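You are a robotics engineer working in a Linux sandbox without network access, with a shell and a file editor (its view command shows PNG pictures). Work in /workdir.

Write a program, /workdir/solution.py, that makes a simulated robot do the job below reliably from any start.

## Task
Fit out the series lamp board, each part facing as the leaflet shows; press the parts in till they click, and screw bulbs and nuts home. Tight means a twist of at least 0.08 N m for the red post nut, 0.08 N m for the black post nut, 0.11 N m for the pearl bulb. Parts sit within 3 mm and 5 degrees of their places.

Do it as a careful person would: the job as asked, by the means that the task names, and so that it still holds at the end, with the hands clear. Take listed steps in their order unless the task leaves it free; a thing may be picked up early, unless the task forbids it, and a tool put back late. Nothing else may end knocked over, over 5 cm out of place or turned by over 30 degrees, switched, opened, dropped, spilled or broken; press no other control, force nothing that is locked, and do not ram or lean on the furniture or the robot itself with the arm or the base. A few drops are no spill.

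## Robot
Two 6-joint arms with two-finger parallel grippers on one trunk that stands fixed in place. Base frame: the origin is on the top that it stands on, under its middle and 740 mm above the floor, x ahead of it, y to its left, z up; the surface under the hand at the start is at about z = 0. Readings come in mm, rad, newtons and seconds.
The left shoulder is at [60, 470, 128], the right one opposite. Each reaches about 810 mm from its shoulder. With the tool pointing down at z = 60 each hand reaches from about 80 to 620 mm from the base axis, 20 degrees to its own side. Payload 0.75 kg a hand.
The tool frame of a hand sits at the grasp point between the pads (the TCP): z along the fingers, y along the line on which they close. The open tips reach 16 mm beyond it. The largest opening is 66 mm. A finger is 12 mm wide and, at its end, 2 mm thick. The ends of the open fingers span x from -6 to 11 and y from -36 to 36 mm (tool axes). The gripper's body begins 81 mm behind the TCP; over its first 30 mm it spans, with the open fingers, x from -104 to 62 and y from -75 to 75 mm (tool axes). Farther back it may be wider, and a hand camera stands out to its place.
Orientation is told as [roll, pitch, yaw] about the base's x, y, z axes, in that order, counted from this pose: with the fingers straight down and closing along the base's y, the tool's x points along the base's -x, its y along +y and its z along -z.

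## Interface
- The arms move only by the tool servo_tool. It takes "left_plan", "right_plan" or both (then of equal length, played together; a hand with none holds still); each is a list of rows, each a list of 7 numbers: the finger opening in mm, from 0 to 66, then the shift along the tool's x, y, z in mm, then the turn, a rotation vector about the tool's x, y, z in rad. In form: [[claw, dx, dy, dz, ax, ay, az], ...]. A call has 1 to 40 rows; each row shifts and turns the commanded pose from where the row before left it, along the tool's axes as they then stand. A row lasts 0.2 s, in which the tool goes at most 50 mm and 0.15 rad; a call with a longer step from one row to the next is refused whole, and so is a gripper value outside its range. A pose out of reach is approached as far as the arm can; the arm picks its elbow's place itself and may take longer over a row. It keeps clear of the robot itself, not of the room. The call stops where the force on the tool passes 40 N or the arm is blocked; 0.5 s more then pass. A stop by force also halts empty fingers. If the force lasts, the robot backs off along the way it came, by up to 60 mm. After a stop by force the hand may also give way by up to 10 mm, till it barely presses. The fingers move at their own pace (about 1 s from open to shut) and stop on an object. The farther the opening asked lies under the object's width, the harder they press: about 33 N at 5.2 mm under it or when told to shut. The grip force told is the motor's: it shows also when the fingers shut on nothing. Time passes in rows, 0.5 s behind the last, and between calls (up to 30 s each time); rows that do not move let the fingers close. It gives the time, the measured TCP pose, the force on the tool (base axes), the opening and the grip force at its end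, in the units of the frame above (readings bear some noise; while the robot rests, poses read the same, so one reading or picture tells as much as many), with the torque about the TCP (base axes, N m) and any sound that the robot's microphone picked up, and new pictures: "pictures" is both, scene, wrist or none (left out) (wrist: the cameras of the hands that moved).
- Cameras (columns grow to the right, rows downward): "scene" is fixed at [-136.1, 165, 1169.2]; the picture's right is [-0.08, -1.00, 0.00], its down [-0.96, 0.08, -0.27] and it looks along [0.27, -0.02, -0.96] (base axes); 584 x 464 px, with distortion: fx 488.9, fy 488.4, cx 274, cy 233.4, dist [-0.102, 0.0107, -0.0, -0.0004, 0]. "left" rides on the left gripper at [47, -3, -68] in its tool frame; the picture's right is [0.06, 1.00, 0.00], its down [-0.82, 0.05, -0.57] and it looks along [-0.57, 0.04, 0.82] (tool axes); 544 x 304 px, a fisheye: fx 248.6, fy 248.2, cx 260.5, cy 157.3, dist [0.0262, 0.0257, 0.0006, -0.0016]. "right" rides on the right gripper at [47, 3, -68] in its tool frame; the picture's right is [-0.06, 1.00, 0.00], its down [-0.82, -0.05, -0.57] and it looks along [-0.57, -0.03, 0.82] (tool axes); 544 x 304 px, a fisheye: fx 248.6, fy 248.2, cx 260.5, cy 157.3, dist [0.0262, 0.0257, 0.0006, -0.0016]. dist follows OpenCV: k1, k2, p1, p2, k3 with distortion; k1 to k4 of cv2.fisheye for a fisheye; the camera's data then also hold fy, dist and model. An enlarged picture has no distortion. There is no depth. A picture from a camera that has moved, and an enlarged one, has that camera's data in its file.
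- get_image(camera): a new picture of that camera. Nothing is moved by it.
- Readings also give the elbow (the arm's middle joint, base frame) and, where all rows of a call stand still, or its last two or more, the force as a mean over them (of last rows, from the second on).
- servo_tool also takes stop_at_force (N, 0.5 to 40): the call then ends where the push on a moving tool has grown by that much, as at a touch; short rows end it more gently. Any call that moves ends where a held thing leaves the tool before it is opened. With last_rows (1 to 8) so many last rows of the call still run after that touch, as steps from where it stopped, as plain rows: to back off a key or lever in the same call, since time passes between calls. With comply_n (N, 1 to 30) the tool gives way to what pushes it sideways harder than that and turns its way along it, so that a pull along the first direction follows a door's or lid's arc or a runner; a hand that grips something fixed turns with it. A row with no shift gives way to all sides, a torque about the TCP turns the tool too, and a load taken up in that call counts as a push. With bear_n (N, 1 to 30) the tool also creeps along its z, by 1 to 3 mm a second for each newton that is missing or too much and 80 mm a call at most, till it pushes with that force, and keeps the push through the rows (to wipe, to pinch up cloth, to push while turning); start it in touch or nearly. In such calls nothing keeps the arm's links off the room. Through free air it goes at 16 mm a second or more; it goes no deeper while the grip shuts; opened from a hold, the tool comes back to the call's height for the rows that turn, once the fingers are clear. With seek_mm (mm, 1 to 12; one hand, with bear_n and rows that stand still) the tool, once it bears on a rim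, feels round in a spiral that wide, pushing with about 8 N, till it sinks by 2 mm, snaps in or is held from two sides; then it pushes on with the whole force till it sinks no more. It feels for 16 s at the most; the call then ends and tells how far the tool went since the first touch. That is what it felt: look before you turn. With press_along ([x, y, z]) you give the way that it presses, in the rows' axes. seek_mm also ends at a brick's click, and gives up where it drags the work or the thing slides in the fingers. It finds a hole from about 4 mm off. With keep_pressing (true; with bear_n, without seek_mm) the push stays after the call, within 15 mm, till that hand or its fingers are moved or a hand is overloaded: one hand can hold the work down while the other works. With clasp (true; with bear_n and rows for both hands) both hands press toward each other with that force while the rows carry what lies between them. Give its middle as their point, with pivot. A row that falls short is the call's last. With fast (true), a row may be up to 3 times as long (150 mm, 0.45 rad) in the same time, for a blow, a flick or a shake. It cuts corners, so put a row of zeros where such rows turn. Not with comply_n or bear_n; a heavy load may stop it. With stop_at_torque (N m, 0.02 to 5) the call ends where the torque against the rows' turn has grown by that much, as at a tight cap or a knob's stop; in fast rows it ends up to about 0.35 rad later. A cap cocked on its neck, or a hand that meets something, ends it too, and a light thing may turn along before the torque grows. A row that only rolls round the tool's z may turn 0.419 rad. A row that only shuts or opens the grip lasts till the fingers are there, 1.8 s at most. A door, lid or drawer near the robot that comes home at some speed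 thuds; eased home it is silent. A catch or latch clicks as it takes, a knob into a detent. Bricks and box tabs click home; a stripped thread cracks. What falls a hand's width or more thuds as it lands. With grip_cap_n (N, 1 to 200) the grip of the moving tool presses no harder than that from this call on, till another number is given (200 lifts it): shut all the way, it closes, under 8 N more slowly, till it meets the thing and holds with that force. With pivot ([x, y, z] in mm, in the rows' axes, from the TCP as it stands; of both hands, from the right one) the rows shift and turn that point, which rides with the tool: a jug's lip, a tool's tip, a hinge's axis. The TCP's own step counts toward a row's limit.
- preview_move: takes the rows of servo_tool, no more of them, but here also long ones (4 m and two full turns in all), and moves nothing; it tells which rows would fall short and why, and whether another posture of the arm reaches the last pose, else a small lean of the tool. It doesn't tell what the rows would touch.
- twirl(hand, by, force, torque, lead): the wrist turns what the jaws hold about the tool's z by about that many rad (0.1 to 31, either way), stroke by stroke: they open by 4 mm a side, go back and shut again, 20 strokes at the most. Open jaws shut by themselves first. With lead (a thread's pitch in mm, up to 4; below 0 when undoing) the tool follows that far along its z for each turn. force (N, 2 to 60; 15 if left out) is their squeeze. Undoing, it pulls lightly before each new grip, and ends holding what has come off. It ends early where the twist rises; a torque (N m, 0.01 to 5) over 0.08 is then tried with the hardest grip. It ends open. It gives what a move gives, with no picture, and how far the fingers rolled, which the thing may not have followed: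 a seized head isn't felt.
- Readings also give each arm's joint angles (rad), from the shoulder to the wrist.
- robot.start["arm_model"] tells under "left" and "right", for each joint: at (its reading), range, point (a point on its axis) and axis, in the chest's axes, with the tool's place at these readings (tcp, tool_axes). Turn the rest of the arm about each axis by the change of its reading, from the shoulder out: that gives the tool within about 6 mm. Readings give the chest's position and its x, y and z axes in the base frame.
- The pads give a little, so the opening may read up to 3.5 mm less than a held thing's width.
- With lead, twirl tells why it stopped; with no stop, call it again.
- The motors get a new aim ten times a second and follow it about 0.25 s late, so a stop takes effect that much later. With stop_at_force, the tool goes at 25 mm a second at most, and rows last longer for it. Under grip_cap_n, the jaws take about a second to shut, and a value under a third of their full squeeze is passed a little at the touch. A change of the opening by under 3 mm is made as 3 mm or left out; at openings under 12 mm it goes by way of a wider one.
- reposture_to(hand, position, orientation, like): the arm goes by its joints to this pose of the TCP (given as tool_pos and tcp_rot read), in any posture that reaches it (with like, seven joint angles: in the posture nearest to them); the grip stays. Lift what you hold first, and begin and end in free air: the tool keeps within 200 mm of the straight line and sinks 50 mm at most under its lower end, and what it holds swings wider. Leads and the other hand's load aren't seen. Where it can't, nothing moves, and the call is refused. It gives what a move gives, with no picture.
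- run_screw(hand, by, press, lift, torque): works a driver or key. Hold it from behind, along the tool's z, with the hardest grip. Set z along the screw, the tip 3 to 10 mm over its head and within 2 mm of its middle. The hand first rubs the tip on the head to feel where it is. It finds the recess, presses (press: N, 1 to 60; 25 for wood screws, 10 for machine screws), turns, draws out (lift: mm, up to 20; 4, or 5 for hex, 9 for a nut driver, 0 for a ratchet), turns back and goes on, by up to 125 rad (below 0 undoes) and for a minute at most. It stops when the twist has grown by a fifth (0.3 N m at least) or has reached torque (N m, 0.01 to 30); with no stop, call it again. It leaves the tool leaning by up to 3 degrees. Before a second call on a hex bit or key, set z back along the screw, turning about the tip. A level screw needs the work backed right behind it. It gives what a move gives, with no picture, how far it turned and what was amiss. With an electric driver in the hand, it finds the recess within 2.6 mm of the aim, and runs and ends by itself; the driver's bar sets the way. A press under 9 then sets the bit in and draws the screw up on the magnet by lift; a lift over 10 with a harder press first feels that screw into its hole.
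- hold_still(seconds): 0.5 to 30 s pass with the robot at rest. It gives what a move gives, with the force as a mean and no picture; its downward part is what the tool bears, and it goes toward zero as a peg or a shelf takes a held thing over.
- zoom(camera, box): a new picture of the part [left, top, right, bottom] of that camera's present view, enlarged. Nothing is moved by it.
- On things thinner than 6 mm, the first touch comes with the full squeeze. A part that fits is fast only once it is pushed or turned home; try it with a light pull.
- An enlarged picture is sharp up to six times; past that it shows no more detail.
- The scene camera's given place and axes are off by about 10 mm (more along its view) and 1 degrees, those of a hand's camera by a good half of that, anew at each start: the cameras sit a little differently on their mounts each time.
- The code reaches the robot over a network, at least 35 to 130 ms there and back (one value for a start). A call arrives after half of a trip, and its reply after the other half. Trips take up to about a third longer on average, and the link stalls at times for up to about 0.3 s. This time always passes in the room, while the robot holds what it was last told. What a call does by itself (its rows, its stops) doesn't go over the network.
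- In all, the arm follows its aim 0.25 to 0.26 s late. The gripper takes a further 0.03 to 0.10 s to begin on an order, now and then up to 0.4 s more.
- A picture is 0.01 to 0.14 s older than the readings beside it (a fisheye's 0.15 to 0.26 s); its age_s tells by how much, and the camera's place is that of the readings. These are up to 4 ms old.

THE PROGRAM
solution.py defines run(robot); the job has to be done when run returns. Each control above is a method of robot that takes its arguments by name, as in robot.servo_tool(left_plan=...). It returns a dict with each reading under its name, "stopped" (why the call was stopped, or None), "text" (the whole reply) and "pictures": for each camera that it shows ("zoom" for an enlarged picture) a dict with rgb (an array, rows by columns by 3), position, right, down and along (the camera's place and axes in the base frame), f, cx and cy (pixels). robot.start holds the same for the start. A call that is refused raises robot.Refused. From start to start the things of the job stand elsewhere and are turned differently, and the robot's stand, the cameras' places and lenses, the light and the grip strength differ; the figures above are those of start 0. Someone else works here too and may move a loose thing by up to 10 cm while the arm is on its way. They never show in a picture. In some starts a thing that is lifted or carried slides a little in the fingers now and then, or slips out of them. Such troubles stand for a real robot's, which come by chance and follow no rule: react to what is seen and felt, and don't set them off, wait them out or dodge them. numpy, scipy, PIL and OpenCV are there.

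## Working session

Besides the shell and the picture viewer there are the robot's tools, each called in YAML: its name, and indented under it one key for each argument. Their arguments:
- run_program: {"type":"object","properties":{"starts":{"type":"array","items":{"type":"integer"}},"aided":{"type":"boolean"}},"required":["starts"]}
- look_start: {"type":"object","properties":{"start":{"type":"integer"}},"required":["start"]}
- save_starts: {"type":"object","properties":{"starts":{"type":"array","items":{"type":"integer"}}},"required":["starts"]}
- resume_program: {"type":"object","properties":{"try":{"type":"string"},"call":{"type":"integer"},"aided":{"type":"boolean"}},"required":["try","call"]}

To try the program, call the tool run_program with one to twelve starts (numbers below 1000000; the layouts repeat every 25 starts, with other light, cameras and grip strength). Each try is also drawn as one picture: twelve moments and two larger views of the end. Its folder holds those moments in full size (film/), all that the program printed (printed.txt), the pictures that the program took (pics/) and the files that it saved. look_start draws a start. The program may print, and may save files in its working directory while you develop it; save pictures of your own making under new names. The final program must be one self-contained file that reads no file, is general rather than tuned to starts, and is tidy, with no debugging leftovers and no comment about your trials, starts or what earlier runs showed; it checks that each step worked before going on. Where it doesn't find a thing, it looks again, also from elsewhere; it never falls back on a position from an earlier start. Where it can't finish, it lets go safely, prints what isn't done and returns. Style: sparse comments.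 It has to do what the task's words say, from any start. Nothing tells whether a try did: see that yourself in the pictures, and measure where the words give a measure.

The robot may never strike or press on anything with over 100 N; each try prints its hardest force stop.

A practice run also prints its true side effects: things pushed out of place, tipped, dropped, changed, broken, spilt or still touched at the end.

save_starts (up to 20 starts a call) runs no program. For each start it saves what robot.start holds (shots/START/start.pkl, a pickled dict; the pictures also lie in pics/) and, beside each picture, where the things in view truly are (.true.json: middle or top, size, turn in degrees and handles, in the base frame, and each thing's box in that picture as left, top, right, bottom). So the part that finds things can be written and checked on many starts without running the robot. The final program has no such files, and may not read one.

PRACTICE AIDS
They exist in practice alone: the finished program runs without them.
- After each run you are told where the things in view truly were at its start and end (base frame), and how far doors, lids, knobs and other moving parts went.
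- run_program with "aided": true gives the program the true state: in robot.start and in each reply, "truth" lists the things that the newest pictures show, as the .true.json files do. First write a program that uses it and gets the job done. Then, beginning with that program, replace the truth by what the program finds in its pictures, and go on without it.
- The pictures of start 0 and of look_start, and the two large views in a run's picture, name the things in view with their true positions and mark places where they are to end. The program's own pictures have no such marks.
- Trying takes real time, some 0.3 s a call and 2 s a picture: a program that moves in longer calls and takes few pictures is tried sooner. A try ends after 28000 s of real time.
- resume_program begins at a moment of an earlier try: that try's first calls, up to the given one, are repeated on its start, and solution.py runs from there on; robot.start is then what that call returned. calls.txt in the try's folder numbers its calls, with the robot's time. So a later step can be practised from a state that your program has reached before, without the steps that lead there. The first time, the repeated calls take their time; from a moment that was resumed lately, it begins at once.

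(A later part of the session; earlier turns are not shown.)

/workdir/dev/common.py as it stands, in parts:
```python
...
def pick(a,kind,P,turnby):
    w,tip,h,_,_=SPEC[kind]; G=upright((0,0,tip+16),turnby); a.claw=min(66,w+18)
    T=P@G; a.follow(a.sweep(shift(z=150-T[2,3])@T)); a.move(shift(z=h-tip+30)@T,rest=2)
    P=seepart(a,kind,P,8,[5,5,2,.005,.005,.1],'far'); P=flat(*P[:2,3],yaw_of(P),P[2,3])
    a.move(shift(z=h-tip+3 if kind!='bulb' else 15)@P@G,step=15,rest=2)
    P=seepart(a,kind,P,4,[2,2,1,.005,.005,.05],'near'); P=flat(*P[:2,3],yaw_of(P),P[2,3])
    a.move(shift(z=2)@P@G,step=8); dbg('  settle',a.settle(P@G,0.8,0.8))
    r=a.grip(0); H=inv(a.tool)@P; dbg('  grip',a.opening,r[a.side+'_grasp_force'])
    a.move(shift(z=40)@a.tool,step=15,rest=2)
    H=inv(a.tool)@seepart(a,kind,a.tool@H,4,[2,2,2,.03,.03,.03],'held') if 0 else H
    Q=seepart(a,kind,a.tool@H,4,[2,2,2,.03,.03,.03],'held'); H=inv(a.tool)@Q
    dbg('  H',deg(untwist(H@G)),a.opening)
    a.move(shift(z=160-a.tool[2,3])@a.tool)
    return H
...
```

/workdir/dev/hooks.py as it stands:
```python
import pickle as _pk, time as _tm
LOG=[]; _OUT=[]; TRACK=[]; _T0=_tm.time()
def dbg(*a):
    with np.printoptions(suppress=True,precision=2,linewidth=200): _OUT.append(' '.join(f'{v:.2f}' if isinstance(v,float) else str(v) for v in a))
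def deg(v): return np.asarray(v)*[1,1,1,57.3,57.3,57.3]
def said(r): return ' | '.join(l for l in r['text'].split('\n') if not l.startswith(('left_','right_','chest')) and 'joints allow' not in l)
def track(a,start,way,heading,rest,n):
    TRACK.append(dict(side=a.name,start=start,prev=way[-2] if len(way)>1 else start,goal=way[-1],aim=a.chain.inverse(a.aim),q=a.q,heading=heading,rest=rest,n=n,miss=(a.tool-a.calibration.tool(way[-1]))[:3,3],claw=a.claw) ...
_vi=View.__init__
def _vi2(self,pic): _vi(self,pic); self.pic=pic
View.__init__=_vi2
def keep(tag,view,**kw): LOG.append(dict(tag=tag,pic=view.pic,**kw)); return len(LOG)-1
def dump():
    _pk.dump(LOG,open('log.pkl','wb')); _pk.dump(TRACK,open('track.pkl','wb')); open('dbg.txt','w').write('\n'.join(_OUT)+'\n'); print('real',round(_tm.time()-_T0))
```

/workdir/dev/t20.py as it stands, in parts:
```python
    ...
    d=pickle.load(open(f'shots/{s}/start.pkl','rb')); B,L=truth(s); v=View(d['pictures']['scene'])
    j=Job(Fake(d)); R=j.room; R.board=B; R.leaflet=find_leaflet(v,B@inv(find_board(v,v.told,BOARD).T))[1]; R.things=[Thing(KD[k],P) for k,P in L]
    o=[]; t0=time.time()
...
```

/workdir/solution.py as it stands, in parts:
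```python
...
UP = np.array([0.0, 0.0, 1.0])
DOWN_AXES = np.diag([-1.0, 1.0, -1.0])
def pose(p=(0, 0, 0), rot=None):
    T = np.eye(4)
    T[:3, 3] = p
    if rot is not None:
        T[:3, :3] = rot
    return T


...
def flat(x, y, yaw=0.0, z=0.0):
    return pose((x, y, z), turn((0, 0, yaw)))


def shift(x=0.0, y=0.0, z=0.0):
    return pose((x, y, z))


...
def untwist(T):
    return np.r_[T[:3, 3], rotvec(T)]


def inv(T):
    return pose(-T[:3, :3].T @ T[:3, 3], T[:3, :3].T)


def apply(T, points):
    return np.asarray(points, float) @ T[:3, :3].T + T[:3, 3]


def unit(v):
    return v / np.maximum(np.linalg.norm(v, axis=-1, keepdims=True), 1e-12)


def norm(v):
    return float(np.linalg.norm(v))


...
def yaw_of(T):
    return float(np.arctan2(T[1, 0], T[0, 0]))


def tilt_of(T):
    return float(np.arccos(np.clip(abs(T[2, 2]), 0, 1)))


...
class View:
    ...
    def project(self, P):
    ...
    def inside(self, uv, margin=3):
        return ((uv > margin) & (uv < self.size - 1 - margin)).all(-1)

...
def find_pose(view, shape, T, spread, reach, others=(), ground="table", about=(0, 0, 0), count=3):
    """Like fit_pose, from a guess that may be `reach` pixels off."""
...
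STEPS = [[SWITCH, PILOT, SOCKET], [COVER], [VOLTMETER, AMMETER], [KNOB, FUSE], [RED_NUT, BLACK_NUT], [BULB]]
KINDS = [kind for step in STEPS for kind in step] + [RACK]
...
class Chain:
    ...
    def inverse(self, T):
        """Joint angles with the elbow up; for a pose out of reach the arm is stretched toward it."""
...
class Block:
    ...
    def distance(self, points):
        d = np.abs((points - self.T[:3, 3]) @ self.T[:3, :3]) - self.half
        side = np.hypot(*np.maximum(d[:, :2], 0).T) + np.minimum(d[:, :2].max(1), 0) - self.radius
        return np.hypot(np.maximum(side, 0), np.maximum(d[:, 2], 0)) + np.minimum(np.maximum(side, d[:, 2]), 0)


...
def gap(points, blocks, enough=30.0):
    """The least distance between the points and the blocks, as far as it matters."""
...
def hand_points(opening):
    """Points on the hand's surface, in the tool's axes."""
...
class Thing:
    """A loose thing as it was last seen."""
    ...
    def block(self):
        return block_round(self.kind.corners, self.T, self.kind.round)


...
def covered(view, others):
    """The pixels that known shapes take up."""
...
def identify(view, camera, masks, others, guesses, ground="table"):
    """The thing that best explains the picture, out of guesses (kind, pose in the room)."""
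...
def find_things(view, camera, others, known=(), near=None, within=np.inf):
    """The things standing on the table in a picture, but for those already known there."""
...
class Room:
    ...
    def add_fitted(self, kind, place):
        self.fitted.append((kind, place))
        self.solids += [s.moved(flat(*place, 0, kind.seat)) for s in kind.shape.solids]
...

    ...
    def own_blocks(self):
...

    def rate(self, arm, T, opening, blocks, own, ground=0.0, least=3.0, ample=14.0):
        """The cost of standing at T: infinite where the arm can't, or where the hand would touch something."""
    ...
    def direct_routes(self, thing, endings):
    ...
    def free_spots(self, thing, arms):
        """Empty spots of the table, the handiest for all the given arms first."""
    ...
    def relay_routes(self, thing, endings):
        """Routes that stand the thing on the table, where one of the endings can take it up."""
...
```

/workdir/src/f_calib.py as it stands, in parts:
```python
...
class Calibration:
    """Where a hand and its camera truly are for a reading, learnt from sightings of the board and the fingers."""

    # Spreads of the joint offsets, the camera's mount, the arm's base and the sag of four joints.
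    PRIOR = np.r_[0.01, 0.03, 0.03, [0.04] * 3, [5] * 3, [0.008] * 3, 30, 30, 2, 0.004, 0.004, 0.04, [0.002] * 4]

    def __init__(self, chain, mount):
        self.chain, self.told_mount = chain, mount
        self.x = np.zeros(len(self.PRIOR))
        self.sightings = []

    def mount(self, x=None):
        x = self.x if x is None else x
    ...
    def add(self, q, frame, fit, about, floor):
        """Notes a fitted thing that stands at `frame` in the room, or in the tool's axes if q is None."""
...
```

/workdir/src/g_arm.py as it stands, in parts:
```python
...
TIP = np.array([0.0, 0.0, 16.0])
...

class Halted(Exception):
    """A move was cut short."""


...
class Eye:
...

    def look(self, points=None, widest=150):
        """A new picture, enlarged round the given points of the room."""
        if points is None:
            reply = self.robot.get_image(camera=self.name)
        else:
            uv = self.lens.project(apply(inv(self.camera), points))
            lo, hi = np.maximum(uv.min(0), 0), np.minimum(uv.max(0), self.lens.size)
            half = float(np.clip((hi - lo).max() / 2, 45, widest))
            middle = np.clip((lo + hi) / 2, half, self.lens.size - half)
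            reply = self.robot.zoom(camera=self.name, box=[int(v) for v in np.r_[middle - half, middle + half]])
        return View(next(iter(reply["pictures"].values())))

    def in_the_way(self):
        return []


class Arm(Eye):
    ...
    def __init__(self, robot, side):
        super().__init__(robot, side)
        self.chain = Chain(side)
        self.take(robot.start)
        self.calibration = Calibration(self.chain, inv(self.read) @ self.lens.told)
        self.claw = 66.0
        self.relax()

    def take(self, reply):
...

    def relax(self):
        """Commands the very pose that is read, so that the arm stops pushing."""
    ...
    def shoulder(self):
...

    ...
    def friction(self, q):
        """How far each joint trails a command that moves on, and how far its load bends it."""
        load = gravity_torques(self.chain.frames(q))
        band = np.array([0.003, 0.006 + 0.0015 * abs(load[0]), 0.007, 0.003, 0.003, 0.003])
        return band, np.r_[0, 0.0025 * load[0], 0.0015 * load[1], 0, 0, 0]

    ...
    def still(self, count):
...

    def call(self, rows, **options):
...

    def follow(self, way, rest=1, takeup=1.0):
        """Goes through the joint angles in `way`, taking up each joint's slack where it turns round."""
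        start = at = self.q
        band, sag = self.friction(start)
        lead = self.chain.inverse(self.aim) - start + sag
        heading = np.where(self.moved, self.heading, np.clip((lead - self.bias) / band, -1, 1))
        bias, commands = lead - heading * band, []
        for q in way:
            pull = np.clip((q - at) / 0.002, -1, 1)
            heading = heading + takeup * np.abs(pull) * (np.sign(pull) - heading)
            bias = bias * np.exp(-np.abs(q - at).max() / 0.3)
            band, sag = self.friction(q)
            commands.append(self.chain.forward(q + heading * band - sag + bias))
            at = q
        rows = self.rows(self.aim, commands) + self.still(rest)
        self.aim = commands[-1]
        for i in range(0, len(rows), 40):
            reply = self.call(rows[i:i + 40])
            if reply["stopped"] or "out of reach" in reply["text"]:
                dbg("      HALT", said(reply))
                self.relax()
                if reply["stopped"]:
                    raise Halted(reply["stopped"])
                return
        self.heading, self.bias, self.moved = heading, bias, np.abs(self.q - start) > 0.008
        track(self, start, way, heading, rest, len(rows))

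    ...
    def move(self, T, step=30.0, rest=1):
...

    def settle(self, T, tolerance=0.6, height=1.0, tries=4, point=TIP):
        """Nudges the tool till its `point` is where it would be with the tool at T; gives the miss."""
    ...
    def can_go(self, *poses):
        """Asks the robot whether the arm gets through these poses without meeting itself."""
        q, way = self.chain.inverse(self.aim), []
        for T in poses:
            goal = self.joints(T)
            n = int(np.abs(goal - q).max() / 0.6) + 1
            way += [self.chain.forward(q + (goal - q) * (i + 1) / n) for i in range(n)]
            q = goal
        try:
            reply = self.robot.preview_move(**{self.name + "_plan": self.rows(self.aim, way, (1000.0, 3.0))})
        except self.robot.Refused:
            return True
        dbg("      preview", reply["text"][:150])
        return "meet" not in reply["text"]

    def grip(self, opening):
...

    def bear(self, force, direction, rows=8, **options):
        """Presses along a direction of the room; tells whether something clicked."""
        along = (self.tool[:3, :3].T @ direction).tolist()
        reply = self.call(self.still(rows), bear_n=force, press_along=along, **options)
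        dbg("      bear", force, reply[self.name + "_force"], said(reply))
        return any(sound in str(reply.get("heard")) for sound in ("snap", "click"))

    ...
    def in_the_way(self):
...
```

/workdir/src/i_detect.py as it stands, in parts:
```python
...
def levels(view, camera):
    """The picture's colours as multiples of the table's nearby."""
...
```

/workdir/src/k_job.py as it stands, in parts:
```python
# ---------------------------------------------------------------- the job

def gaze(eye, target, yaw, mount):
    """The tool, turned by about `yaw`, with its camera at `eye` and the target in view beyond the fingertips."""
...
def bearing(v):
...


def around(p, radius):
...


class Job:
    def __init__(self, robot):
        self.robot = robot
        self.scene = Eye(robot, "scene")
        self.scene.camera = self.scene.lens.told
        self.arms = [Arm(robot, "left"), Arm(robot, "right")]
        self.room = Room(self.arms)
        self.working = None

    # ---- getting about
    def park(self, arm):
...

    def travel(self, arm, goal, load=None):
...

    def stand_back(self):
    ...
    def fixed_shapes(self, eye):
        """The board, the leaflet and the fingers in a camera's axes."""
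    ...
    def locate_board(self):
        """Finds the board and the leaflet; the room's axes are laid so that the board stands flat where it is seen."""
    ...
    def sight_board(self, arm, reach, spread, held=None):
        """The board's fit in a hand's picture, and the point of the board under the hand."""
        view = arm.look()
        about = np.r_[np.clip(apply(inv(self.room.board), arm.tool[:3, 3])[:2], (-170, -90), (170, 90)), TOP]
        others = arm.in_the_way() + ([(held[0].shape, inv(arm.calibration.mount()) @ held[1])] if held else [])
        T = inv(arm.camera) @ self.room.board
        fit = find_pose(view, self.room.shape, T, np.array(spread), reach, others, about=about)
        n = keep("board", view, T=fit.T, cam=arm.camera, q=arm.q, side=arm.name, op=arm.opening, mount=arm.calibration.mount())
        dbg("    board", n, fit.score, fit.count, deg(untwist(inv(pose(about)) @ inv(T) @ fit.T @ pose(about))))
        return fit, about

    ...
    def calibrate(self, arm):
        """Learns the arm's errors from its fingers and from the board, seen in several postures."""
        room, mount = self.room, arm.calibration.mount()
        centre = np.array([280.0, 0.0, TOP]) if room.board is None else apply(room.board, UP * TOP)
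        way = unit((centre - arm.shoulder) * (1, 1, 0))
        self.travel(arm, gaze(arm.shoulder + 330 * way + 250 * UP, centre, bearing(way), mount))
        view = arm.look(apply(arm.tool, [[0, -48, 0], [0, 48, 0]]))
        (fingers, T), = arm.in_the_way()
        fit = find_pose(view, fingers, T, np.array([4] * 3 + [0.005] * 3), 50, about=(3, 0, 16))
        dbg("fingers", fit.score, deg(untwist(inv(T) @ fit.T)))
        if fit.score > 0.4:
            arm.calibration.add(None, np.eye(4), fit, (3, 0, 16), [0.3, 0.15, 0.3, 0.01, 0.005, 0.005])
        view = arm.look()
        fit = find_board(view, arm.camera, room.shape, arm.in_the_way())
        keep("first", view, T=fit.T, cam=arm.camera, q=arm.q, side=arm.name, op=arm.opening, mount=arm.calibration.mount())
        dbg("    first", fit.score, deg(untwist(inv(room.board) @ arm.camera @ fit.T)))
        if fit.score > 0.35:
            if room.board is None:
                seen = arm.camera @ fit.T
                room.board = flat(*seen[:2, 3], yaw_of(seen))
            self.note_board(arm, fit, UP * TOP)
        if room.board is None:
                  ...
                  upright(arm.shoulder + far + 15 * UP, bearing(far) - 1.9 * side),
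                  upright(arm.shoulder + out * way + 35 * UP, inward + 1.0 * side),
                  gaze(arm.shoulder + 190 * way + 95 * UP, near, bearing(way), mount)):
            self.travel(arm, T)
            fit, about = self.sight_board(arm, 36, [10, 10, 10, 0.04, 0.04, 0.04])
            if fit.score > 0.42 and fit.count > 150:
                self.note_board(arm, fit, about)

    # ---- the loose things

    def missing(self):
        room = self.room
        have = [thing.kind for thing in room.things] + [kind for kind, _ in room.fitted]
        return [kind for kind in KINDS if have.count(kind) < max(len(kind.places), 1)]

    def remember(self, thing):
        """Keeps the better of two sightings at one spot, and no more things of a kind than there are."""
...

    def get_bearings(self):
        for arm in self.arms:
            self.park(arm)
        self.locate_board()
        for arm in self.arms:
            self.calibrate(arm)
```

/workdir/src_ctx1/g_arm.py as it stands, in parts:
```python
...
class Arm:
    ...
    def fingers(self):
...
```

```bash
cd /workdir && python3 - <<'E'
p='src/f_calib.py'; s=open(p).read()
s=s.replace("[0.04] * 3, [5] * 3,","[0.04] * 3, 6, 5, 8,")
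open(p,'w').write(s)
p='src/g_arm.py'; s=open(p).read()
s=s.replace('''class Halted(Exception):
    """A move was cut short."""''','''class Setback(Exception):
    """A step didn't work and has to be begun anew."""''').replace('raise Halted(','raise Setback(')
s=s.replace("0.006 + 0.0015 * abs(load[0]), 0.007,","0.0065 + 0.0019 * abs(load[0]), 0.0075,").replace("0.0025 * load[0]","0.0028 * load[0]")
s=s.replace('''        self.claw = 66.0
        self.relax()
''','''        self.claw, self.aim, self.knows_fingers = 66.0, None, False
        self.sight_fingers(self.lens)
''')
s=s.replace('''        start = at = self.q
''','''        if self.aim is None:
            self.relax()
        start = at = self.q
''')
s=s.replace('''        q, way = self.chain.inverse(self.aim), []
''','''        if self.aim is None:
            self.relax()
        q, way = self.chain.inverse(self.aim), []
''')
s=s.replace('''        reply = self.call(self.still(rows), bear_n''','''        self.aim = None
        reply = self.call(self.still(rows), bear_n''')
s=s.replace('''    def look(self, points=None, widest=150):
        view = super()''','''    def twirl(self, angle, **options):
        self.aim = None
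        self.take(self.robot.twirl(hand=self.name, by=angle, **options))
        self.claw = min(self.opening, 66.0)
        dbg("      twirl", self.opening, said(self.reply))
        return self.reply["text"]

    def sight_fingers(self, view):
        """Learns the camera's place on the hand from the fingers in a picture."""
        (fingers, T), = self.in_the_way()
        fit = max((find_pose(view, fingers, shift(z=depth) @ T, np.array([4] * 3 + [0.005] * 3), 28, about=TIP)
                   for depth in (0, -7, 7, -14, 14)), key=lambda fit: fit.score)
        dbg("fingers", fit.score, deg(untwist(inv(T) @ fit.T)))
        if fit.score > 0.72:
            self.calibration.add(None, np.eye(4), fit, TIP, [0.3, 0.15, 0.3, 0.01, 0.005, 0.005])
            self.knows_fingers = True

    def look(self, points=None, widest=150):
        view = super()''')
open(p,'w').write(s)

p='src/k_job.py'; s=open(p).read()
s=s.replace('class Job:\n','class Scout:\n    """Moves the arms about and keeps track of what stands where."""\n\n')
s=s.replace('''        view = arm.look(apply(arm.tool, [[0, -48, 0], [0, 48, 0]]))
        (fingers, T), = arm.in_the_way()
        fit = find_pose(view, fingers, T, np.array([4] * 3 + [0.005] * 3), 50, about=(3, 0, 16))
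        dbg("fingers", fit.score, deg(untwist(inv(T) @ fit.T)))
        if fit.score > 0.4:
            arm.calibration.add(None, np.eye(4), fit, (3, 0, 16), [0.3, 0.15, 0.3, 0.01, 0.005, 0.005])
        view = arm.look()
''','''        view = arm.look()
        if not arm.knows_fingers:
            arm.sight_fingers(view)
''')
s=s.replace('''        view = arm.look()
        about =''','''        view = arm.look()
        if not (arm.knows_fingers or held):
            arm.sight_fingers(view)
        about =''')
i=s.index('    # ---- the loose things')
s=s[:i]+'''    def get_bearings(self):
        for arm in self.arms:
            self.park(arm)
        self.locate_board()
        for arm in self.arms:
            self.calibrate(arm)

    # ---- the loose things

    def lacking(self, kinds):
        """The kinds of which fewer are known than there have to be."""
        have = [thing.kind for thing in self.room.things] + [kind for kind, _ in self.room.fitted]
        return [kind for kind in kinds if have.count(kind) < max(len(kind.places), 1)]

    def note_things(self, eye, view):
        """Notes the new things in a picture; of two sightings at one spot the better is kept."""
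        room = self.room
        keep("scan", view, cam=eye.camera, eye=eye.name, board=room.board, leaflet=room.leaflet,
             op=getattr(eye, "opening", 0), mount=eye.calibration.mount() if eye is not self.scene else None)
        sure = [thing for thing in room.things if thing.quality > 0.68]
        for thing in find_things(view, eye.camera, self.fixed_shapes(eye), sure):
            dbg("    seen", eye.name, thing.kind.name, thing.quality, thing.T[:3, 3], yaw_of(thing.T) * 57.3)
            rivals = [other for other in room.things if norm((other.middle - thing.middle)[:2]) < 22]
            if thing.quality > 0.52 and all(other.quality < thing.quality for other in rivals):
                room.things = [other for other in room.things if other not in rivals] + [thing]

    def scan(self, eye, spot, radius):
        """Looks round a spot of the table; gives the cells of the table that need no further look."""
        view = eye.look(around((*spot[:2], 0), radius))
        self.note_things(eye, view)
        pixels = view.project(apply(inv(eye.camera), CELLS))
        clear = ~covered(view, self.fixed_shapes(eye))
        if eye is self.scene:
            level = levels(view, eye.camera)
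            clear &= (np.abs(level - 0.98) < 0.2).all(2)
        clear = cv2.erode(clear.astype(np.uint8), np.ones((9, 9) if eye is self.scene else (41, 41)))
        u, v = np.moveaxis(np.clip(pixels, 0, view.size - 1).astype(int), -1, 0)
        return view.inside(pixels, 30) & (clear[v, u] > 0)

    def scan_by_hand(self, spot, turned=0.0, height=370.0):
        arm = min(self.arms, key=lambda arm: norm(arm.shoulder[:2] - spot[:2]) - 40 * (arm is self.working))
        out = (spot - arm.shoulder) * (1, 1, 0)
        eye = arm.shoulder * (1, 1, 0) + unit(out) * np.clip(norm(out) - 110, 190, 400)
        eye[0] = max(eye[0], np.sqrt(max(210 ** 2 - eye[1] ** 2, 0)))
        arm.claw = 66.0
        self.travel(arm, gaze(eye + height * UP, spot, bearing(out) + turned, arm.calibration.mount()))
        return self.scan(arm, spot, 0.5 * height)

    def survey(self, kinds, turned=0.0):
        """Searches the table for these kinds: from afar, then with a hand wherever the view was blocked."""
        self.stand_back()
        cells = CELLS.reshape(-1, 3)
        unseen = np.min([block.distance(cells) for block in self.room.blocks() + self.room.own_blocks()], 0) > 12
        unseen &= np.min([np.linalg.norm(cells - arm.shoulder, axis=1) for arm in self.arms], 0) < 660
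        unseen = unseen.reshape(CELLS.shape[:2])
        for x in (120, 460):
            for y in (-470, -160, 160, 470):
                if self.lacking(kinds):
                    unseen &= ~self.scan(self.scene, (x, y), 200)
        for thing in self.room.things:
            unseen &= thing.block().distance(cells).reshape(unseen.shape) > 20
        for _ in range(24):
            dbg("  lacking", [k.name for k in self.lacking(kinds)], unseen.sum())
            if not (self.lacking(kinds) and unseen.any()):
                break
            crowd = ndimage.gaussian_filter(unseen.astype(float), 3.0, mode="constant") * unseen
            spot = cells[crowd.argmax()]
            unseen &= ~self.scan_by_hand(spot, turned) & (np.linalg.norm(CELLS - spot, axis=2) > 45)


'''
s=s.replace('# ---------------------------------------------------------------- the job\n','''# ---------------------------------------------------------------- looking round

CELLS = np.stack(np.meshgrid(np.arange(-20, 601, 20.0), np.arange(-580, 581, 20.0), [0.0], indexing="ij"), -1)[:, :, 0]

''')
open(p,'w').write(s)
E
cat > src/l_work.py <<'E'
# ---------------------------------------------------------------- the job

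def levelled(T, z=None):
    return flat(*T[:2, 3], yaw_of(T), T[2, 3] if z is None else z)


class Load:
    """A part in a hand, with its pose H in the tool's axes."""

    def __init__(self, arm, kind, H):
        self.arm, self.kind, self.H, self.width = arm, kind, H, arm.opening

    @property
    def T(self):
        return self.arm.tool @ self.H

    @property
    def points(self):
        return apply(self.H, self.kind.shape.points[::8])

    @property
    def lost(self):
        return self.arm.opening < self.width - max(5.0, 0.2 * self.width)


class Fitter(Scout):
    def __init__(self, robot):
        super().__init__(robot)
        self.load = None

    # ---- choosing

    def choose(self, kind, place):
        """The part to take next for a place, and the way to carry it."""
        room = self.room
        for turned in (0.0, 0.9):
            if not any(thing.kind is kind for thing in room.things):
                self.survey([kind], turned)
        things, endings = [thing for thing in room.things if thing.kind is kind], room.endings(kind, place)
        offers = [(route.cost, thing, route) for thing in things for route in room.direct_routes(thing, endings)[:6]]
        if endings and min((offer[0] for offer in offers), default=np.inf) > endings[0].cost + 110:
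            for thing in things:
                relays = room.relay_routes(thing, endings)[:6]
                offers += [(route.cost + 60, thing, route) for route in relays]
                if relays:
                    break
        for _, thing, route in sorted(offers, key=lambda offer: offer[0]):
            T = thing.T @ route.grasp.T
            near_self = gap(apply(T, hand_points(route.grasp.opening)), room.own_blocks(), 32.0) < 32
            if not near_self or route.arm.can_go(shift(z=90) @ T, T):
                dbg("  route", route.arm.name, "final" if route.final else route.goal[:2, 3], route.cost, "lean", route.grasp.lean,
                    "w", route.grasp.width, "d", route.grasp.depth, "at", thing.T[:2, 3], yaw_of(thing.T) * 57.3)
                return thing, route
        raise Setback("no way to bring it to its place" if things else "it is nowhere to be seen")

    # ---- picking up

    def recognise(self, arm, thing, margin, reach):
        """A new picture round a thing, and the thing in it if it is still about where it was."""
        view = arm.look(around(thing.middle, margin + thing.kind.size.max() / 2))
        others = self.fixed_shapes(arm)
        seen = identify(view, arm.camera, levels(view, arm.camera), others, [(thing.kind, thing.T)], reach)
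        n = keep("part", view, kind=thing.kind.name, cam=arm.camera, P=thing.T, T=seen and seen.fit.T, op=arm.opening,
                 mount=arm.calibration.mount(), board=self.room.board, leaflet=self.room.leaflet)
        dbg("    part", n, *((seen.quality, seen.fit.score, deg(untwist(inv(thing.T) @ seen.T))) if seen else ()))
        return view, seen if seen and seen.quality > 0.45 else None

    def pick(self, thing, route):
        room, arm, grasp, kind = self.room, route.arm, route.grasp, thing.kind
        over = kind.size[2] - apply(grasp.T, TIP)[2]
        length = np.ptp(apply(inv(grasp.T), kind.corners)[:, 0])
        arm.claw = grasp.opening
        lookout = shift(z=over + 40 + 0.3 * length) @ thing.T @ grasp.T
        self.travel(arm, lookout @ shift(x=max(0.0, length / 2 - 20)))
        view, seen = self.recognise(arm, thing, 40, 16)
        if seen is None:
            room.things.remove(thing)
            self.note_things(arm, view)
            if self.lacking([kind]):
                self.scan_by_hand(thing.T[:3, 3], height=400.0)
            raise Setback("it isn't where it was")
        thing.T, thing.quality = levelled(seen.T, 0.0), 1.0
        self.note_things(arm, view)
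        if room.rate(arm, thing.T @ grasp.T, grasp.opening, room.blocks(thing), room.own_blocks(), least=1.0) == np.inf:
            raise Setback("it needs another grasp")
        P = levelled(seen.T)
        arm.move(shift(z=over + 10) @ P @ grasp.T, rest=2)
        view = arm.look(apply(P, kind.corners * 1.15))
        spread = np.array([2, 2, 2, 0.005, 0.005, 0.04 if kind.period else 0.001])
        fit = find_pose(view, kind.shape, inv(arm.camera) @ P, spread, 0.04 * view.f[0], self.fixed_shapes(arm),
                        about=kind.middle)
        n = keep("near", view, kind=kind.name, cam=arm.camera, P=P, T=fit.T, op=arm.opening, mount=arm.calibration.mount())
        dbg("    near", n, fit.score, deg(untwist(inv(P) @ arm.camera @ fit.T)))
        if fit.score < 0.35:
            raise Setback("it has been moved")
        P = levelled(arm.camera @ fit.T)
        arm.move(P @ grasp.T, 12.0)
        miss = arm.settle(P @ grasp.T, 0.9, 1.2, 3)
        if norm(miss) > 5:
            raise Setback("the hand doesn't get down to it")
        H = inv(arm.tool) @ P
        arm.grip(0)
        dbg("    grip", arm.opening, grasp.width, arm.reply[arm.name + "_grasp_force"])
        if not -5 < arm.opening - grasp.width < 2.5:
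            arm.grip(66 if arm.opening > grasp.width else grasp.opening)
            raise Setback("the fingers didn't close on it squarely")
        H[1, 3] = 0.0
        room.things.remove(thing)
        self.load = Load(arm, kind, H)

    # ---- carrying

    def carry(self, goal):
        """Takes the load to a pose and sees how it lies in the fingers."""
        load = self.load
        self.travel(load.arm, goal @ inv(load.H), load.points)
        self.sight_load()

    def sight_load(self):
        load, arm, kind = self.load, self.load.arm, self.load.kind
        if load.lost:
            raise Setback("it has slipped out")
        view, mount = arm.look(apply(load.T, kind.corners * 1.15)), arm.calibration.mount()
        about = apply(inv(load.H), TIP - 5 * UP)
        spread = np.array([2.5, 2.5, 3, 0.04, 0.04, 0.04 if kind.period else 0.001])
        fit = find_pose(view, kind.shape, inv(mount) @ load.H, spread, 0.07 * view.f[0], self.fixed_shapes(arm), about=about)
        n = keep("held", view, kind=kind.name, cam=arm.camera, H=load.H, T=fit.T, op=arm.opening, mount=mount,
                 board=self.room.board, fitted=[(k.name, p) for k, p in self.room.fitted])
        dbg("    held", n, fit.score, "in tool", deg(untwist(mount @ fit.T @ inv(load.H))), "H", (mount @ fit.T)[:3, 3])
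        if fit.score < 0.3:
            raise Setback("it has slid in the fingers")
        load.H = mount @ fit.T

    def let_go(self):
        arm = self.load.arm
        arm.relax()
        before = arm.tool
        arm.grip(self.load.width + 10)
        dbg("    let go", (arm.tool - before)[:3, 3])
        self.load = None
        arm.move(shift(z=30) @ arm.tool, 15.0)

    def put_down(self, goal):
        load, arm = self.load, self.load.arm
        self.carry(shift(z=25) @ goal)
        arm.move(shift(z=6) @ goal @ inv(load.H), 12.0)
        arm.bear(3, -UP)
        dbg("    down", load.T[:3, 3], tilt_of(load.T) * 57.3)
        self.room.things.append(Thing(load.kind, levelled(load.T, 0.0)))
        self.let_go()

    def put_aside(self):
        """Stands the load on the nearest free spot that suits the hand."""
        room, load, arm = self.room, self.load, self.load.arm
        blocks, own = room.blocks(), room.own_blocks()
        for spot in room.free_spots(Thing(load.kind, load.T), [arm])[:80]:
            goals = [flat(*spot, yaw_of(load.T) + yaw) for yaw in np.arange(12) * np.pi / 6]
            goals = [Q for Q in goals if gap(apply(Q, load.kind.shape.points[::6]), blocks + own, 15.0) >= 15]
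            costs = [room.rate(arm, Q @ inv(load.H), min(66, round(load.width) + 10), blocks, own, -9, 8) for Q in goals]
            if min(costs, default=np.inf) < 40:
                return self.put_down(goals[np.argmin(costs)])
        raise Setback("there is no room to put it down")

    # ---- fitting

    def local_board(self, arm):
        """The board's pose as this hand sees it from where it is."""
        held = (self.load.kind, self.load.H) if self.load else None
        fit, about = self.sight_board(arm, 16, [4, 4, 4, 0.015, 0.015, 0.02], held)
        if fit.score < 0.42:
            raise Setback("the board isn't where it was")
        return arm.camera @ fit.T

    def offer(self, place, goal):
        """Brings the load just over its place; gives the place's pose as the hand sees it."""
        load, arm, kind = self.load, self.load.arm, self.load.kind
        local = flat(*place, yaw_of(inv(self.room.board) @ goal))
        self.carry(self.room.board @ local @ shift(z=kind.entry + 16))
        site = self.local_board(arm) @ local
        T = site @ shift(z=kind.entry + 3) @ inv(load.H)
        arm.move(T, 8.0)
        arm.settle(T, 0.5, 1.5, 5, load.H[:3, 3])
        dbg("    offered", deg(untwist(inv(site) @ load.T)))
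        return site

    def press(self, site):
        load, arm, kind = self.load, self.load.arm, self.load.kind

        def height():
            dbg("      at", deg(untwist(inv(site) @ load.T)))
            return (inv(site) @ load.T)[2, 3]

        clicked = arm.bear(8, -UP)
        if height() > kind.entry - 4 and not clicked:
            clicked = arm.bear(20, -UP, seek_mm=3)
        if height() < kind.entry - 3 and not clicked:
            clicked = arm.bear(26, -UP)
        if not (clicked or height() < kind.seat + 1):
            arm.move(site @ shift(z=kind.entry + 16) @ inv(load.H), 8.0)
            raise Setback("it doesn't go in")
        height()
        self.let_go()

    def screw(self, site):
        load, arm, kind = self.load, self.load.arm, self.load.kind
        lead, torque = kind.thread
        arm.bear(5, -UP)
        dbg("      at", deg(untwist(inv(site) @ load.T)), "tool", deg(untwist(inv(site) @ arm.tool @ pose(rot=DOWN_AXES))))
        arm.relax()
        for _ in range(4):
            text = arm.twirl(31, force=15, torque=torque, lead=lead)
            dbg("      tool", deg(untwist(inv(site) @ arm.tool @ pose(rot=DOWN_AXES))))
            if arm.reply["stopped"] or "twist" in text:
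                break
        self.let_go()

    def fit_part(self, kind, place):
        for _ in range(6):
            try:
                if self.load and self.load.lost:
                    self.load = None
                if self.load:
                    self.put_aside()
                thing, route = self.choose(kind, place)
                self.pick(thing, route)
                if not route.final:
                    self.put_down(route.goal)
                    continue
                site = self.offer(place, route.goal)
                (self.screw if kind.thread else self.press)(site)
                self.room.add_fitted(kind, place)
                self.inspect(route.arm, kind, site)
                return True
            except (Setback, self.robot.Refused) as setback:
                dbg("  SETBACK", setback)
        return False

    def inspect(self, arm, kind, site):
        P = site @ shift(z=kind.seat)
        view = arm.look(apply(P, kind.corners * 1.6))
        keep("after", view, kind=kind.name, cam=arm.camera, P=P, op=arm.opening, mount=arm.calibration.mount())


E
cat > dev/e11.py <<'E'
ONLY=None
def run(robot):
    try:
        j=Fitter(robot); j.get_bearings(); dbg('clock',j.arms[1].reply['clock'])
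        j.survey(KINDS)
        for step in STEPS:
            for kind in step:
                for place in kind.places:
                    if ONLY and kind not in ONLY: continue
                    dbg('==',kind.name,place,max(a.reply['clock'] for a in j.arms))
                    ok=j.fit_part(kind,place)
                    if not ok: print('failed',kind.name)
        j.stand_back()
    finally: dump()
E
sed -i 's/j=Job(Fake/j=Scout(Fake/' dev/t20.py
python3 - <<'E'
p='/workdir/dev/hooks.py'; s=open(p).read()
s+='''_dbg=dbg
def dbg(*a):
    if not (isinstance(a[0],str) and a[0].strip()=='crossing' and a[3]>=16 and a[1]==92): _dbg(*a)
'''
open(p,'w').write(s)
E
sed 's/^ONLY=None/ONLY=[VOLTMETER,KNOB,FUSE,RED_NUT,BLACK_NUT,BULB]/' dev/e11.py > /tmp/e.py; ./mk.sh /tmp/e.py; python3 -m pyflakes solution.py 2>/dev/null | head
```

```text
1806 solution.py
```

run_program:
  starts: [3]

```text
start 3: the program ran to its end; ended at 928 s after 357 calls; force stops 0; side effects: none; picture: runs/014_start3/film.png
truly, at the start (base frame, mm): series lamp board middle [271.0, 71.0, 38.0], turned -90.0 degrees; switch module middle [333.0, 572.0, 14.0], turned 132.0 degrees; switch module middle [363.0, 322.0, 14.0], turned -17.0 degrees; switch module middle [118.0, 73.0, 14.0], turned -119.0 degrees; pilot lamp module middle [249.0, 500.0, 13.0], turned 6.0 degrees; three-pin module middle [288.0, 365.0, 12.0], turned -55.0 degrees; cover plate middle [431.0, 474.0, 5.0], turned 8.0 degrees; round voltmeter middle [81.0, -292.0, 13.0], turned 9.0 degrees; square ammeter middle [183.0, -248.0, 13.0], turned -120.0 degrees; fuse carrier middle [17.0, 245.0, 15.0], turned 122.0 degrees; fuse carrier middle [143.0, 339.0, 15.0], turned 130.0 degrees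; pointer knob middle [269.0, -243.0, 9.0], turned 79.0 degrees; red post nut middle [416.0, -1.0, 9.0], turned 154.0 degrees; black post nut middle [107.0, -29.0, 9.0], turned -150.0 degrees; pearl bulb middle [429.0, 73.0, 38.0], turned -121.0 degrees; pearl bulb middle [202.0, -152.0, 38.0], turned -105.0 degrees
truly, at the end (base frame, mm): series lamp board middle [271.0, 71.0, 38.0], turned -91.0 degrees; switch module middle [333.0, 572.0, 14.0], turned 132.0 degrees; switch module middle [363.0, 322.0, 14.0], turned -17.0 degrees; switch module middle [118.0, 73.0, 14.0], turned -119.0 degrees; pilot lamp module middle [249.0, 500.0, 13.0], turned 6.0 degrees; three-pin module middle [288.0, 365.0, 12.0], turned -55.0 degrees; cover plate middle [431.0, 474.0, 5.0], turned 8.0 degrees; round voltmeter middle [334.0, 2.0, 49.0], turned -88.0 degrees; square ammeter middle [183.0, -248.0, 13.0], turned -120.0 degrees; fuse carrier middle [276.0, 206.0, 66.0], turned 89.0 degrees; fuse carrier middle [276.0, 131.0, 66.0], turned 89.0 degrees; pointer knob middle [275.0, 51.0, 57.0], turned -90.0 degrees; red post nut middle [274.0, -14.0, 67.0], turned -103.0 degrees; black post nut middle [107.0, -65.0, 9.0], turned -151.0 degrees; pearl bulb middle [335.0, 140.0, 101.0], turned 81.0 degrees; pearl bulb middle [334.0, 70.0, 102.0], turned 165.0 degrees
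failed black nut
real 1159
```

```bash
cd /workdir && cut -c1-330 runs/014_start3/dbg.txt | grep -v "seen scene" | head -230
```

```text
fingers 0.91 [ 1.67 -3.27 -2.67  0.07  0.22  0.13]
fingers 0.80 [ 2.47  2.17 -5.71 -0.03 -0.03  0.05]
board by scene 0.79
finer 0.79 [ 0.84 -1.23 -0.17 -0.21 -0.21 -0.07]
leaflet 1.00 [480.  45.   0.]
    first 0.80 [-16.7    8.42  -1.92  -0.22   0.48   1.68]
    board 2 0.73 1325 [-2.34  3.57 -0.14  0.4   0.02  0.1 ]
    board 3 0.80 1386 [-0.78  0.61  0.12  0.13 -0.05  0.14]
    board 4 0.77 1221 [ 0.41 -0.7  -0.38  0.63  0.01 -0.01]
    board 5 0.81 1475 [ 0.48  0.31 -0.14 -0.04  0.   -0.07]
    first 0.67 [  2.86  22.49 -11.9    2.29  -3.13   0.48]
    board 7 0.60 1186 [ 1.02  1.59  1.41 -0.24 -0.17 -0.22]
    board 8 0.70 1247 [ 1.46 -0.89 -0.25 -0.01  0.19  0.03]
    board 9 0.64 969 [-1.16 -0.87  0.11  0.02 -0.38 -0.08]
    board 10 0.62 1470 [-1.19  1.16 -0.69  0.41  0.19 -0.11]
clock 69.10
  lacking ['switch module'] 165
  lacking ['switch module'] 117
    seen left switch module 0.77 [320.89 556.8    0.  ] 132.82
  lacking [] 82
== voltmeter (68, 63) 97.40
      preview every row is in reach
  route right final 6.75 lean 0 w 50.40 d 4.50 at [  79.01 -309.25] 9.48
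    part 21 0.72 0.72 [0.06 1.78 1.57 0.52 0.18 0.35]
    near 23 0.73 [-0.25  0.02 -1.03  0.08  0.01 -0.06]
      settled 1 [-0.17  0.08 -0.06]
    grip 49.60 50.40 33.30
    held 24 0.71 in tool [ 0.7   0.36  0.24  0.18 -0.09 -4.52] H [ 2.52  0.12 30.81]
    board 25 0.48 784 [-0.4   0.28 -0.01  0.05  0.04  0.06]
      settled 5 [-0.05 -0.27 -0.44]
    offered [-0.27  0.05 51.44 -0.32 -0.17 -0.05]
      bear 8 [4.3, 8.9, 12.0] clock: 132.6
      at [ 0.98  0.08 39.42  0.15  0.06 -0.07]
      at [ 0.98  0.08 39.42  0.15  0.06 -0.07]
      bear 26 [-4.7, -5.3, 28.9] clock: 134.8 | heard: snap
      at [-0.29  0.34 37.28  1.    1.62 -0.21]
    let go [-0.71  0.31 -1.91]
== knob (20, 4) 138.00
  route right final 20.05 lean 0.20 w 26 d 4 at [ 265.94 -257.91] 79.27
    part 27 0.65 0.65 [ 1.04 -0.19 -0.37 -0.34 -0.02 -0.33]
    near 29 0.60 [ 0.35 -0.21  0.32  0.05 -0.12  0.17]
      settled 0 [ 0.36 -0.5  -0.2 ]
    grip 23.90 26 32.80
    held 30 0.65 in tool [-0.41  0.17 -0.55 -0.   -0.19 -0.53] H [-0.45  0.17 19.85]
    board 31 0.54 1342 [-0.31 -0.29 -0.03  0.23 -0.1   0.02]
      settled 0 [-0.1  -0.23 -1.31]
    offered [-0.23  0.1  62.31 -0.18  0.05  0.04]
      bear 8 [-0.8, 4.4, 13.8] clock: 162.1
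      at [ 0.36  0.68 48.95 -0.15  0.25 -0.14]
      at [ 0.36  0.68 48.95 -0.15  0.25 -0.14]
      bear 26 [-5.1, -3.8, 29.8] clock: 164.3 | heard: snap
      at [ 0.2   2.03 45.98  0.56  1.3  -0.39]
    let go [-1.32  1.47  0.23]
== fuse carrier (-135, 4) 167.60
  route left final 4.77 lean 0 w 13.50 d 4.00 at [  8.32 227.85] 122.30
    part 33 0.79 0.79 [-0.38 -0.96  0.16 -0.05  0.02  0.12]
    near 35 0.73 [ 0.11 -0.14  1.55 -0.53 -0.19  0.02]
      settled 0 [-0.05 -0.58  0.79]
    grip 12.90 13.50 33.00
    held 36 0.55 in tool [-0.32  0.35  4.8   0.43  0.55  0.04] H [ 1.48  0.1  37.5 ]
    board 37 0.50 1056 [ 0.54 -0.29 -0.05  0.11 -0.09 -0.05]
      settled 2 [ 0.11 -0.12  0.85]
    offered [ 0.12  0.11 62.15  0.3  -0.13 -0.11]
      bear 8 [-2.3, 3.9, 2.2] clock: 198.2
      at [-2.57 -1.79 60.16 -0.    0.32 -0.11]
      bear 20 [1.2, -2.4, 5.3] clock: 209.3 | the left tool went since the first touch: [-0.5, 4.1, -8.4] | stopped in row 8 (left hand): it sank and bears again, or is held from two sides; the commanded pose is now the measured one
      at [ 1.34 -1.15 51.63  0.43  0.84 -0.  ]
      bear 26 [-6.0, 5.6, 26.6] clock: 211.5 | heard: snap
      at [-0.94 -1.14 49.35 -0.47  2.02 -0.1 ]
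    let go [-0.   0.   0.2]
== fuse carrier (-60, 4) 215.40
      preview every row is in reach
  route left final 6.52 lean 0 w 13.50 d 4.00 at [132.93 323.09] 130.55
    part 39 0.77 0.77 [-0.54 -0.42  0.7   0.4   1.27 -0.04]
    near 41 0.73 [ 0.43 -0.37  1.19 -0.04 -0.05  0.  ]
      settled 0 [ 0.22 -0.52  0.37]
    grip 12.70 13.50 32.90
    held 42 0.58 in tool [-0.72  0.27  6.37  0.49  1.32 -0.16] H [ 1.46 -0.02 39.46]
    board 43 0.53 1055 [ 0.4  -0.03  0.26  0.04  0.03 -0.02]
      settled 1 [-0.42 -0.08  0.63]
    offered [ 0.08 -0.42 62.37  0.02  0.17 -0.17]
      bear 8 [4.1, -3.6, 7.6] clock: 234.9
      at [-0.67 -0.48 57.79 -0.82  1.35 -0.26]
      bear 20 [-3.6, 4.9, -7.3] clock: 241.8 | the left tool went since the first touch: [-0.2, 0.1, -4.2] | stopped in row 8 (left hand): it sank and bears again, or is held from two sides; the commanded pose is now the measured one
      at [-0.86 -0.4  53.01 -1.31  2.3   0.11]
      bear 26 [-3.3, 6.8, 30.8] clock: 244.0 | heard: snap
      at [-2.08 -1.45 48.76 -1.98  3.31  0.15]
    let go [ 0.2 -0.1  0. ]
== red nut (85, 4) 248.10
  route left final 50.98 lean 0 w 16.60 d 5 at [409.81 -13.61] 170.96
    part 45 0.65 0.65 [ 0.42  0.14  4.72  0.28  0.9  -0.01]
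    near 47 0.43 [-0.26 -0.27 -2.05  0.01  0.31 -0.  ]
      settled 3 [-0.07 -0.51  4.29]
    grip 14.70 16.60 33.20
    held 48 0.42 in tool [-0.19  0.4   0.55  0.44 -0.27 -0.  ] H [-0.27  0.27 17.26]
    board 49 0.72 739 [ 0.41 -0.04  0.89  0.16  0.07  0.09]
      settled 5 [-0.12  0.43  1.09]
    offered [-0.44  0.06 66.91 -0.24 -0.2   0.23]
      bear 5 [-1.8, 6.6, 5.5] clock: 275.1
      at [ 0.54 -0.53 60.4  -0.24 -0.14  0.28] tool [   0.76   -0.12   77.66    0.27   -0.74 -179.53]
      twirl 16.20 clock: 308.5 | fingers rolled: 3.351 | strokes: 5 | stopped: the arm has no room for the strokes
      tool [ 0.01  0.04 83.96 -0.13 -1.37  6.39]
    let go [ 0.2 -0.4 -0.5]
== black nut (140, 4) 312.00
      preview right hand would fall short: row 2, 3, 4 (row 2: the arm would meet the other arm; short by 5.0 mm and 0.017 rad; another posture of the arm reaches t
      preview right hand would fall short: row 3 (row 3: the arm would meet the other arm; short by 119.0 mm and 0.052 rad; another posture of the arm reaches the l
      preview every row is in reach
  route right final 27.80 lean 0 w 16.60 d 5 at [101.42 -45.42] 171.36
    part 51 0.58 0.58 [ 0.64 -1.16  5.53  1.54  2.33 -0.  ]
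    near 53 0.52 [-0.41  0.36 -4.05  0.08  0.46  0.  ]
      settled 1 [0.79 0.39 1.16]
    grip 15.70 16.60 32.70
    held 54 0.71 in tool [-0.41  0.13 -0.06 -0.1  -0.5  -0.  ] H [-0.73  0.16 19.79]
    board 55 0.37 1137 [-0.28  0.59  0.49  0.02 -0.03 -0.01]
  SETBACK the board isn't where it was
    held 56 0.66 in tool [ 0.1   0.03 -0.17  0.02  0.01  0.  ] H [-0.63  0.19 19.62]
      bear 3 [-0.4, 3.3, 4.6] clock: 347.6
    down [100.54 -80.31   1.42] 0.21
    let go [ 0.11 -0.37 -1.31]
      preview every row is in reach
  route right final 5.10 lean 0 w 16.60 d 5 at [100.54 -80.31] -126.76
    part 57 0.58 0.58 [ 1.1   0.21  4.8   0.17  2.51 -0.  ]
    near 59 0.43 [-0.95 -0.02 -3.31 -0.2   0.46 -0.  ]
      settled 0 [0.32 0.69 0.65]
    grip 15.70 16.60 33.10
    held 60 0.70 in tool [ 0.72  0.05 -0.22 -0.45 -0.64 -0.  ] H [-0.25  0.21 20.12]
    board 61 0.38 1125 [-0.18  0.24  0.29 -0.01 -0.02 -0.05]
  SETBACK the board isn't where it was
    held 62 0.65 in tool [ 0.05  0.   -0.04  0.03 -0.   -0.  ] H [-0.19  0.2  20.08]
      bear 3 [0.1, 3.8, 6.7] clock: 371.3
    down [101.07 -79.63   1.55] 0.18
    let go [ 0.01 -0.57 -1.41]
      preview every row is in reach
  route right final 5.31 lean 0 w 16.60 d 5 at [101.07 -79.63] -172.05
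    part 63 0.57 0.57 [ 0.03 -0.13  6.27 -0.03  3.37  0.  ]
    near 65 0.46 [-1.12 -0.24 -4.75 -0.71  0.48 -0.  ]
      settled 0 [ 0.15 -0.16 -0.32]
    grip 14.70 16.60 33.30
    held 66 0.70 in tool [ 0.05  0.1  -0.2  -0.21 -0.59 -0.  ] H [-0.32  0.18 21.12]
    board 67 0.35 1119 [-0.35  0.21  0.37 -0.03  0.12  0.  ]
  SETBACK the board isn't where it was
    held 68 0.65 in tool [ 0.06  0.   -0.06 -0.03 -0.03 -0.  ] H [-0.26  0.19 21.06]
      bear 3 [-1.0, 1.3, 3.3] clock: 394.1
    down [100.46 -79.55   1.38] 0.20
    let go [-0.09 -0.57 -1.51]
      preview every row is in reach
  route right final 5.40 lean 0 w 16.60 d 5 at [100.46 -79.55] -172.67
    part 69 0.59 0.59 [ 0.7   0.25  4.18 -0.    1.93  0.  ]
    near 71 0.44 [-0.62 -0.53 -2.45 -0.9   0.46 -0.  ]
      settled 0 [ 0.71 -0.32 -0.18]
    grip 14.70 16.60 32.50
    held 72 0.72 in tool [ 0.27  0.17 -0.86 -0.19 -0.64  0.  ] H [-0.63  0.24 20.31]
    board 73 0.35 1116 [-0.16  0.46  0.15 -0.06  0.13  0.05]
  SETBACK the board isn't where it was
    held 74 0.66 in tool [ 0.04  0.01 -0.04  0.06  0.01  0.  ] H [-0.59  0.22 20.27]
      bear 3 [-0.2, 2.0, 4.6] clock: 416.7
    down [100.94 -80.07   1.45] 0.10
    let go [-0.3  -0.48 -1.31]
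      preview every row is in reach
  route right final 5.29 lean 0 w 16.60 d 5 at [100.94 -80.07] -172.26
    part 75 0.60 0.60 [1.39 0.2  5.33 0.07 3.25 0.  ]
    near 77 0.44 [-1.07 -0.43 -3.66 -0.8   0.46 -0.  ]
      settled 0 [0.42 0.54 0.67]
    grip 14.70 16.60 33.10
    held 78 0.71 in tool [ 0.36  0.2  -0.74  0.04 -0.6  -0.  ] H [-0.34  0.19 19.58]
    board 79 0.35 1119 [-0.39  0.25  0.2  -0.03  0.16  0.07]
  SETBACK the board isn't where it was
    held 80 0.66 in tool [ 0.02 -0.01  0.02 -0.01  0.02  0.  ] H [-0.31  0.18 19.6 ]
      bear 3 [0.6, -1.4, 4.3] clock: 439.7
    down [101.14 -79.87   1.32] 0.43
    let go [ 0.11 -0.57 -1.31]
      preview every row is in reach
  route right final 5.25 lean 0 w 16.60 d 5 at [101.14 -79.87] -172.21
    part 81 0.58 0.58 [ 1.25 -0.03  6.57 -0.1   3.55 -0.  ]
    near 83 0.45 [-1.   -0.05 -4.84 -0.74  0.49 -0.  ]
      settled 0 [ 0.42 -0.09 -0.57]
    grip 14.70 16.60 33.10
    held 84 0.72 in tool [-0.36  0.17 -0.96 -0.07 -0.69  0.  ] H [-1.03  0.2  20.6 ]
    board 85 0.35 1120 [-0.3   0.48  0.04 -0.08  0.1   0.02]
  SETBACK the board isn't where it was
== bulb (-70, 63) 453.90
    held 86 0.67 in tool [ 0.04  0.01 -0.05  0.04  0.02  0.  ] H [-0.98  0.19 20.56]
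      bear 3 [0.4, -1.3, 3.5] clock: 462.4
    down [102.14 -80.69   1.56] 0.30
    let go [-0.02  0.01 -1.53]
  route left final 3.51 lean 0 w 45 d 10 at [422.76  60.71] 171.68
    part 87 0.85 0.88 [ 0.19  0.21  2.42 -0.18 -0.03  0.  ]
    seen left knob 0.55 [500.29 -57.92   0.  ] 19.69
    near 89 0.77 [ 0.09  0.2  -0.12  0.   -0.01  0.  ]
      settled 0 [ 0.81 -0.07  0.61]
    grip 40.70 45 32.90
      crossing 125 0 20.00 21
    held 90 0.57 in tool [-0.19  0.33 -0.17 -1.03 -0.47 -0.  ] H [-1.29  1.38 57.7 ]
    board 91 0.71 803 [ 0.71  0.29  0.44  0.16 -0.09  0.03]
      settled 5 [0.28 0.27 0.57]
    offered [ 0.28  0.27 78.44 -0.06 -0.35  0.03]
      bear 5 [6.4, -7.4, 11.5] clock: 501.4
      at [-0.31  0.28 66.06  0.69  0.21 -0.02] tool [  0.63  -0.66 123.77  -0.62  -1.64 135.05]
      twirl 41.90 clock: 537.5 | fingers rolled: 2.845 | strokes: 5 | stopped: the arm has no room for the strokes
      tool [  0.83  -0.66 123.77   0.8   -1.08 -28.83]
    let go [ 0.09  0.29 -1.4 ]
== bulb (-140, 63) 540.50
  route right [120. -20.] 8.69 lean 0 w 45 d 10 at [ 153.96 -352.9 ] 125.50
      crossing 150 0 20.00 25
    part 93 0.66 0.66 [ 1.44  0.14  0.9   0.19 -0.35 -0.  ]
    near 95 0.60 [-0.2  -0.18 -0.51  0.05  0.02 -0.  ]
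      settled 1 [0.65 0.35 1.17]
    grip 40.60 45 33.00
    held 96 0.53 in tool [ 0.35  0.09  0.13  0.71 -0.75  0.  ] H [-1.21 -0.62 57.44]
      bear 3 [-0.6, -3.1, 3.4] clock: 576.2
    down [120.4  -20.85   1.31] 0.04
    let go [ 0.08 -0.38 -2.25]
      preview left hand would fall short: row 3, 4 (row 3: the arm would meet the other arm; short by 126.0 mm and 0.14 rad; no clear posture reaches the last pose 
  route left final 5.67 lean 0 w 45 d 10 at [120.4  -20.85] 89.74
    part 97 0.87 0.87 [ 0.09  0.64  2.09  0.25 -0.18  0.  ]
    near 99 0.80 [-0.38 -0.35 -0.13  0.01  0.02 -0.  ]
      settled 0 [-0.45 -0.41  1.17]
    grip 41.70 45 33.20
      crossing 150 0 19.81 23
    held 100 0.59 in tool [ 0.11  0.19 -0.1   0.25 -0.45 -0.  ] H [-0.15 -0.06 57.23]
    board 101 0.56 814 [ 1.07  0.22  0.23  0.28 -0.12  0.02]
      settled 5 [-0.81  0.4  -2.41]
    offered [-0.07 -0.91 81.41  0.01  0.04 -0.22]
      bear 5 [-0.7, -0.3, 8.5] clock: 615.0
      at [-0.95 -3.92 74.12 -0.75  0.32 -0.21] tool [  -0.99   -3.45  131.34   -0.07   -0.46 -112.63]
      twirl 65.90 clock: 679.7 | fingers rolled: 3.718 | strokes: 5
      tool [ -1.08  -1.41 113.26  -0.31  -1.85  71.67]
      twirl 64.30 clock: 757.9 | fingers rolled: 4.8 | strokes: 4
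      tool [  5.57   1.47 102.34  -1.13  -3.19  94.9 ]
      twirl 65.90 clock: 814.8 | fingers rolled: 0.122 | strokes: 2 | stopped: the twist at the wrist rose to the torque asked for
```

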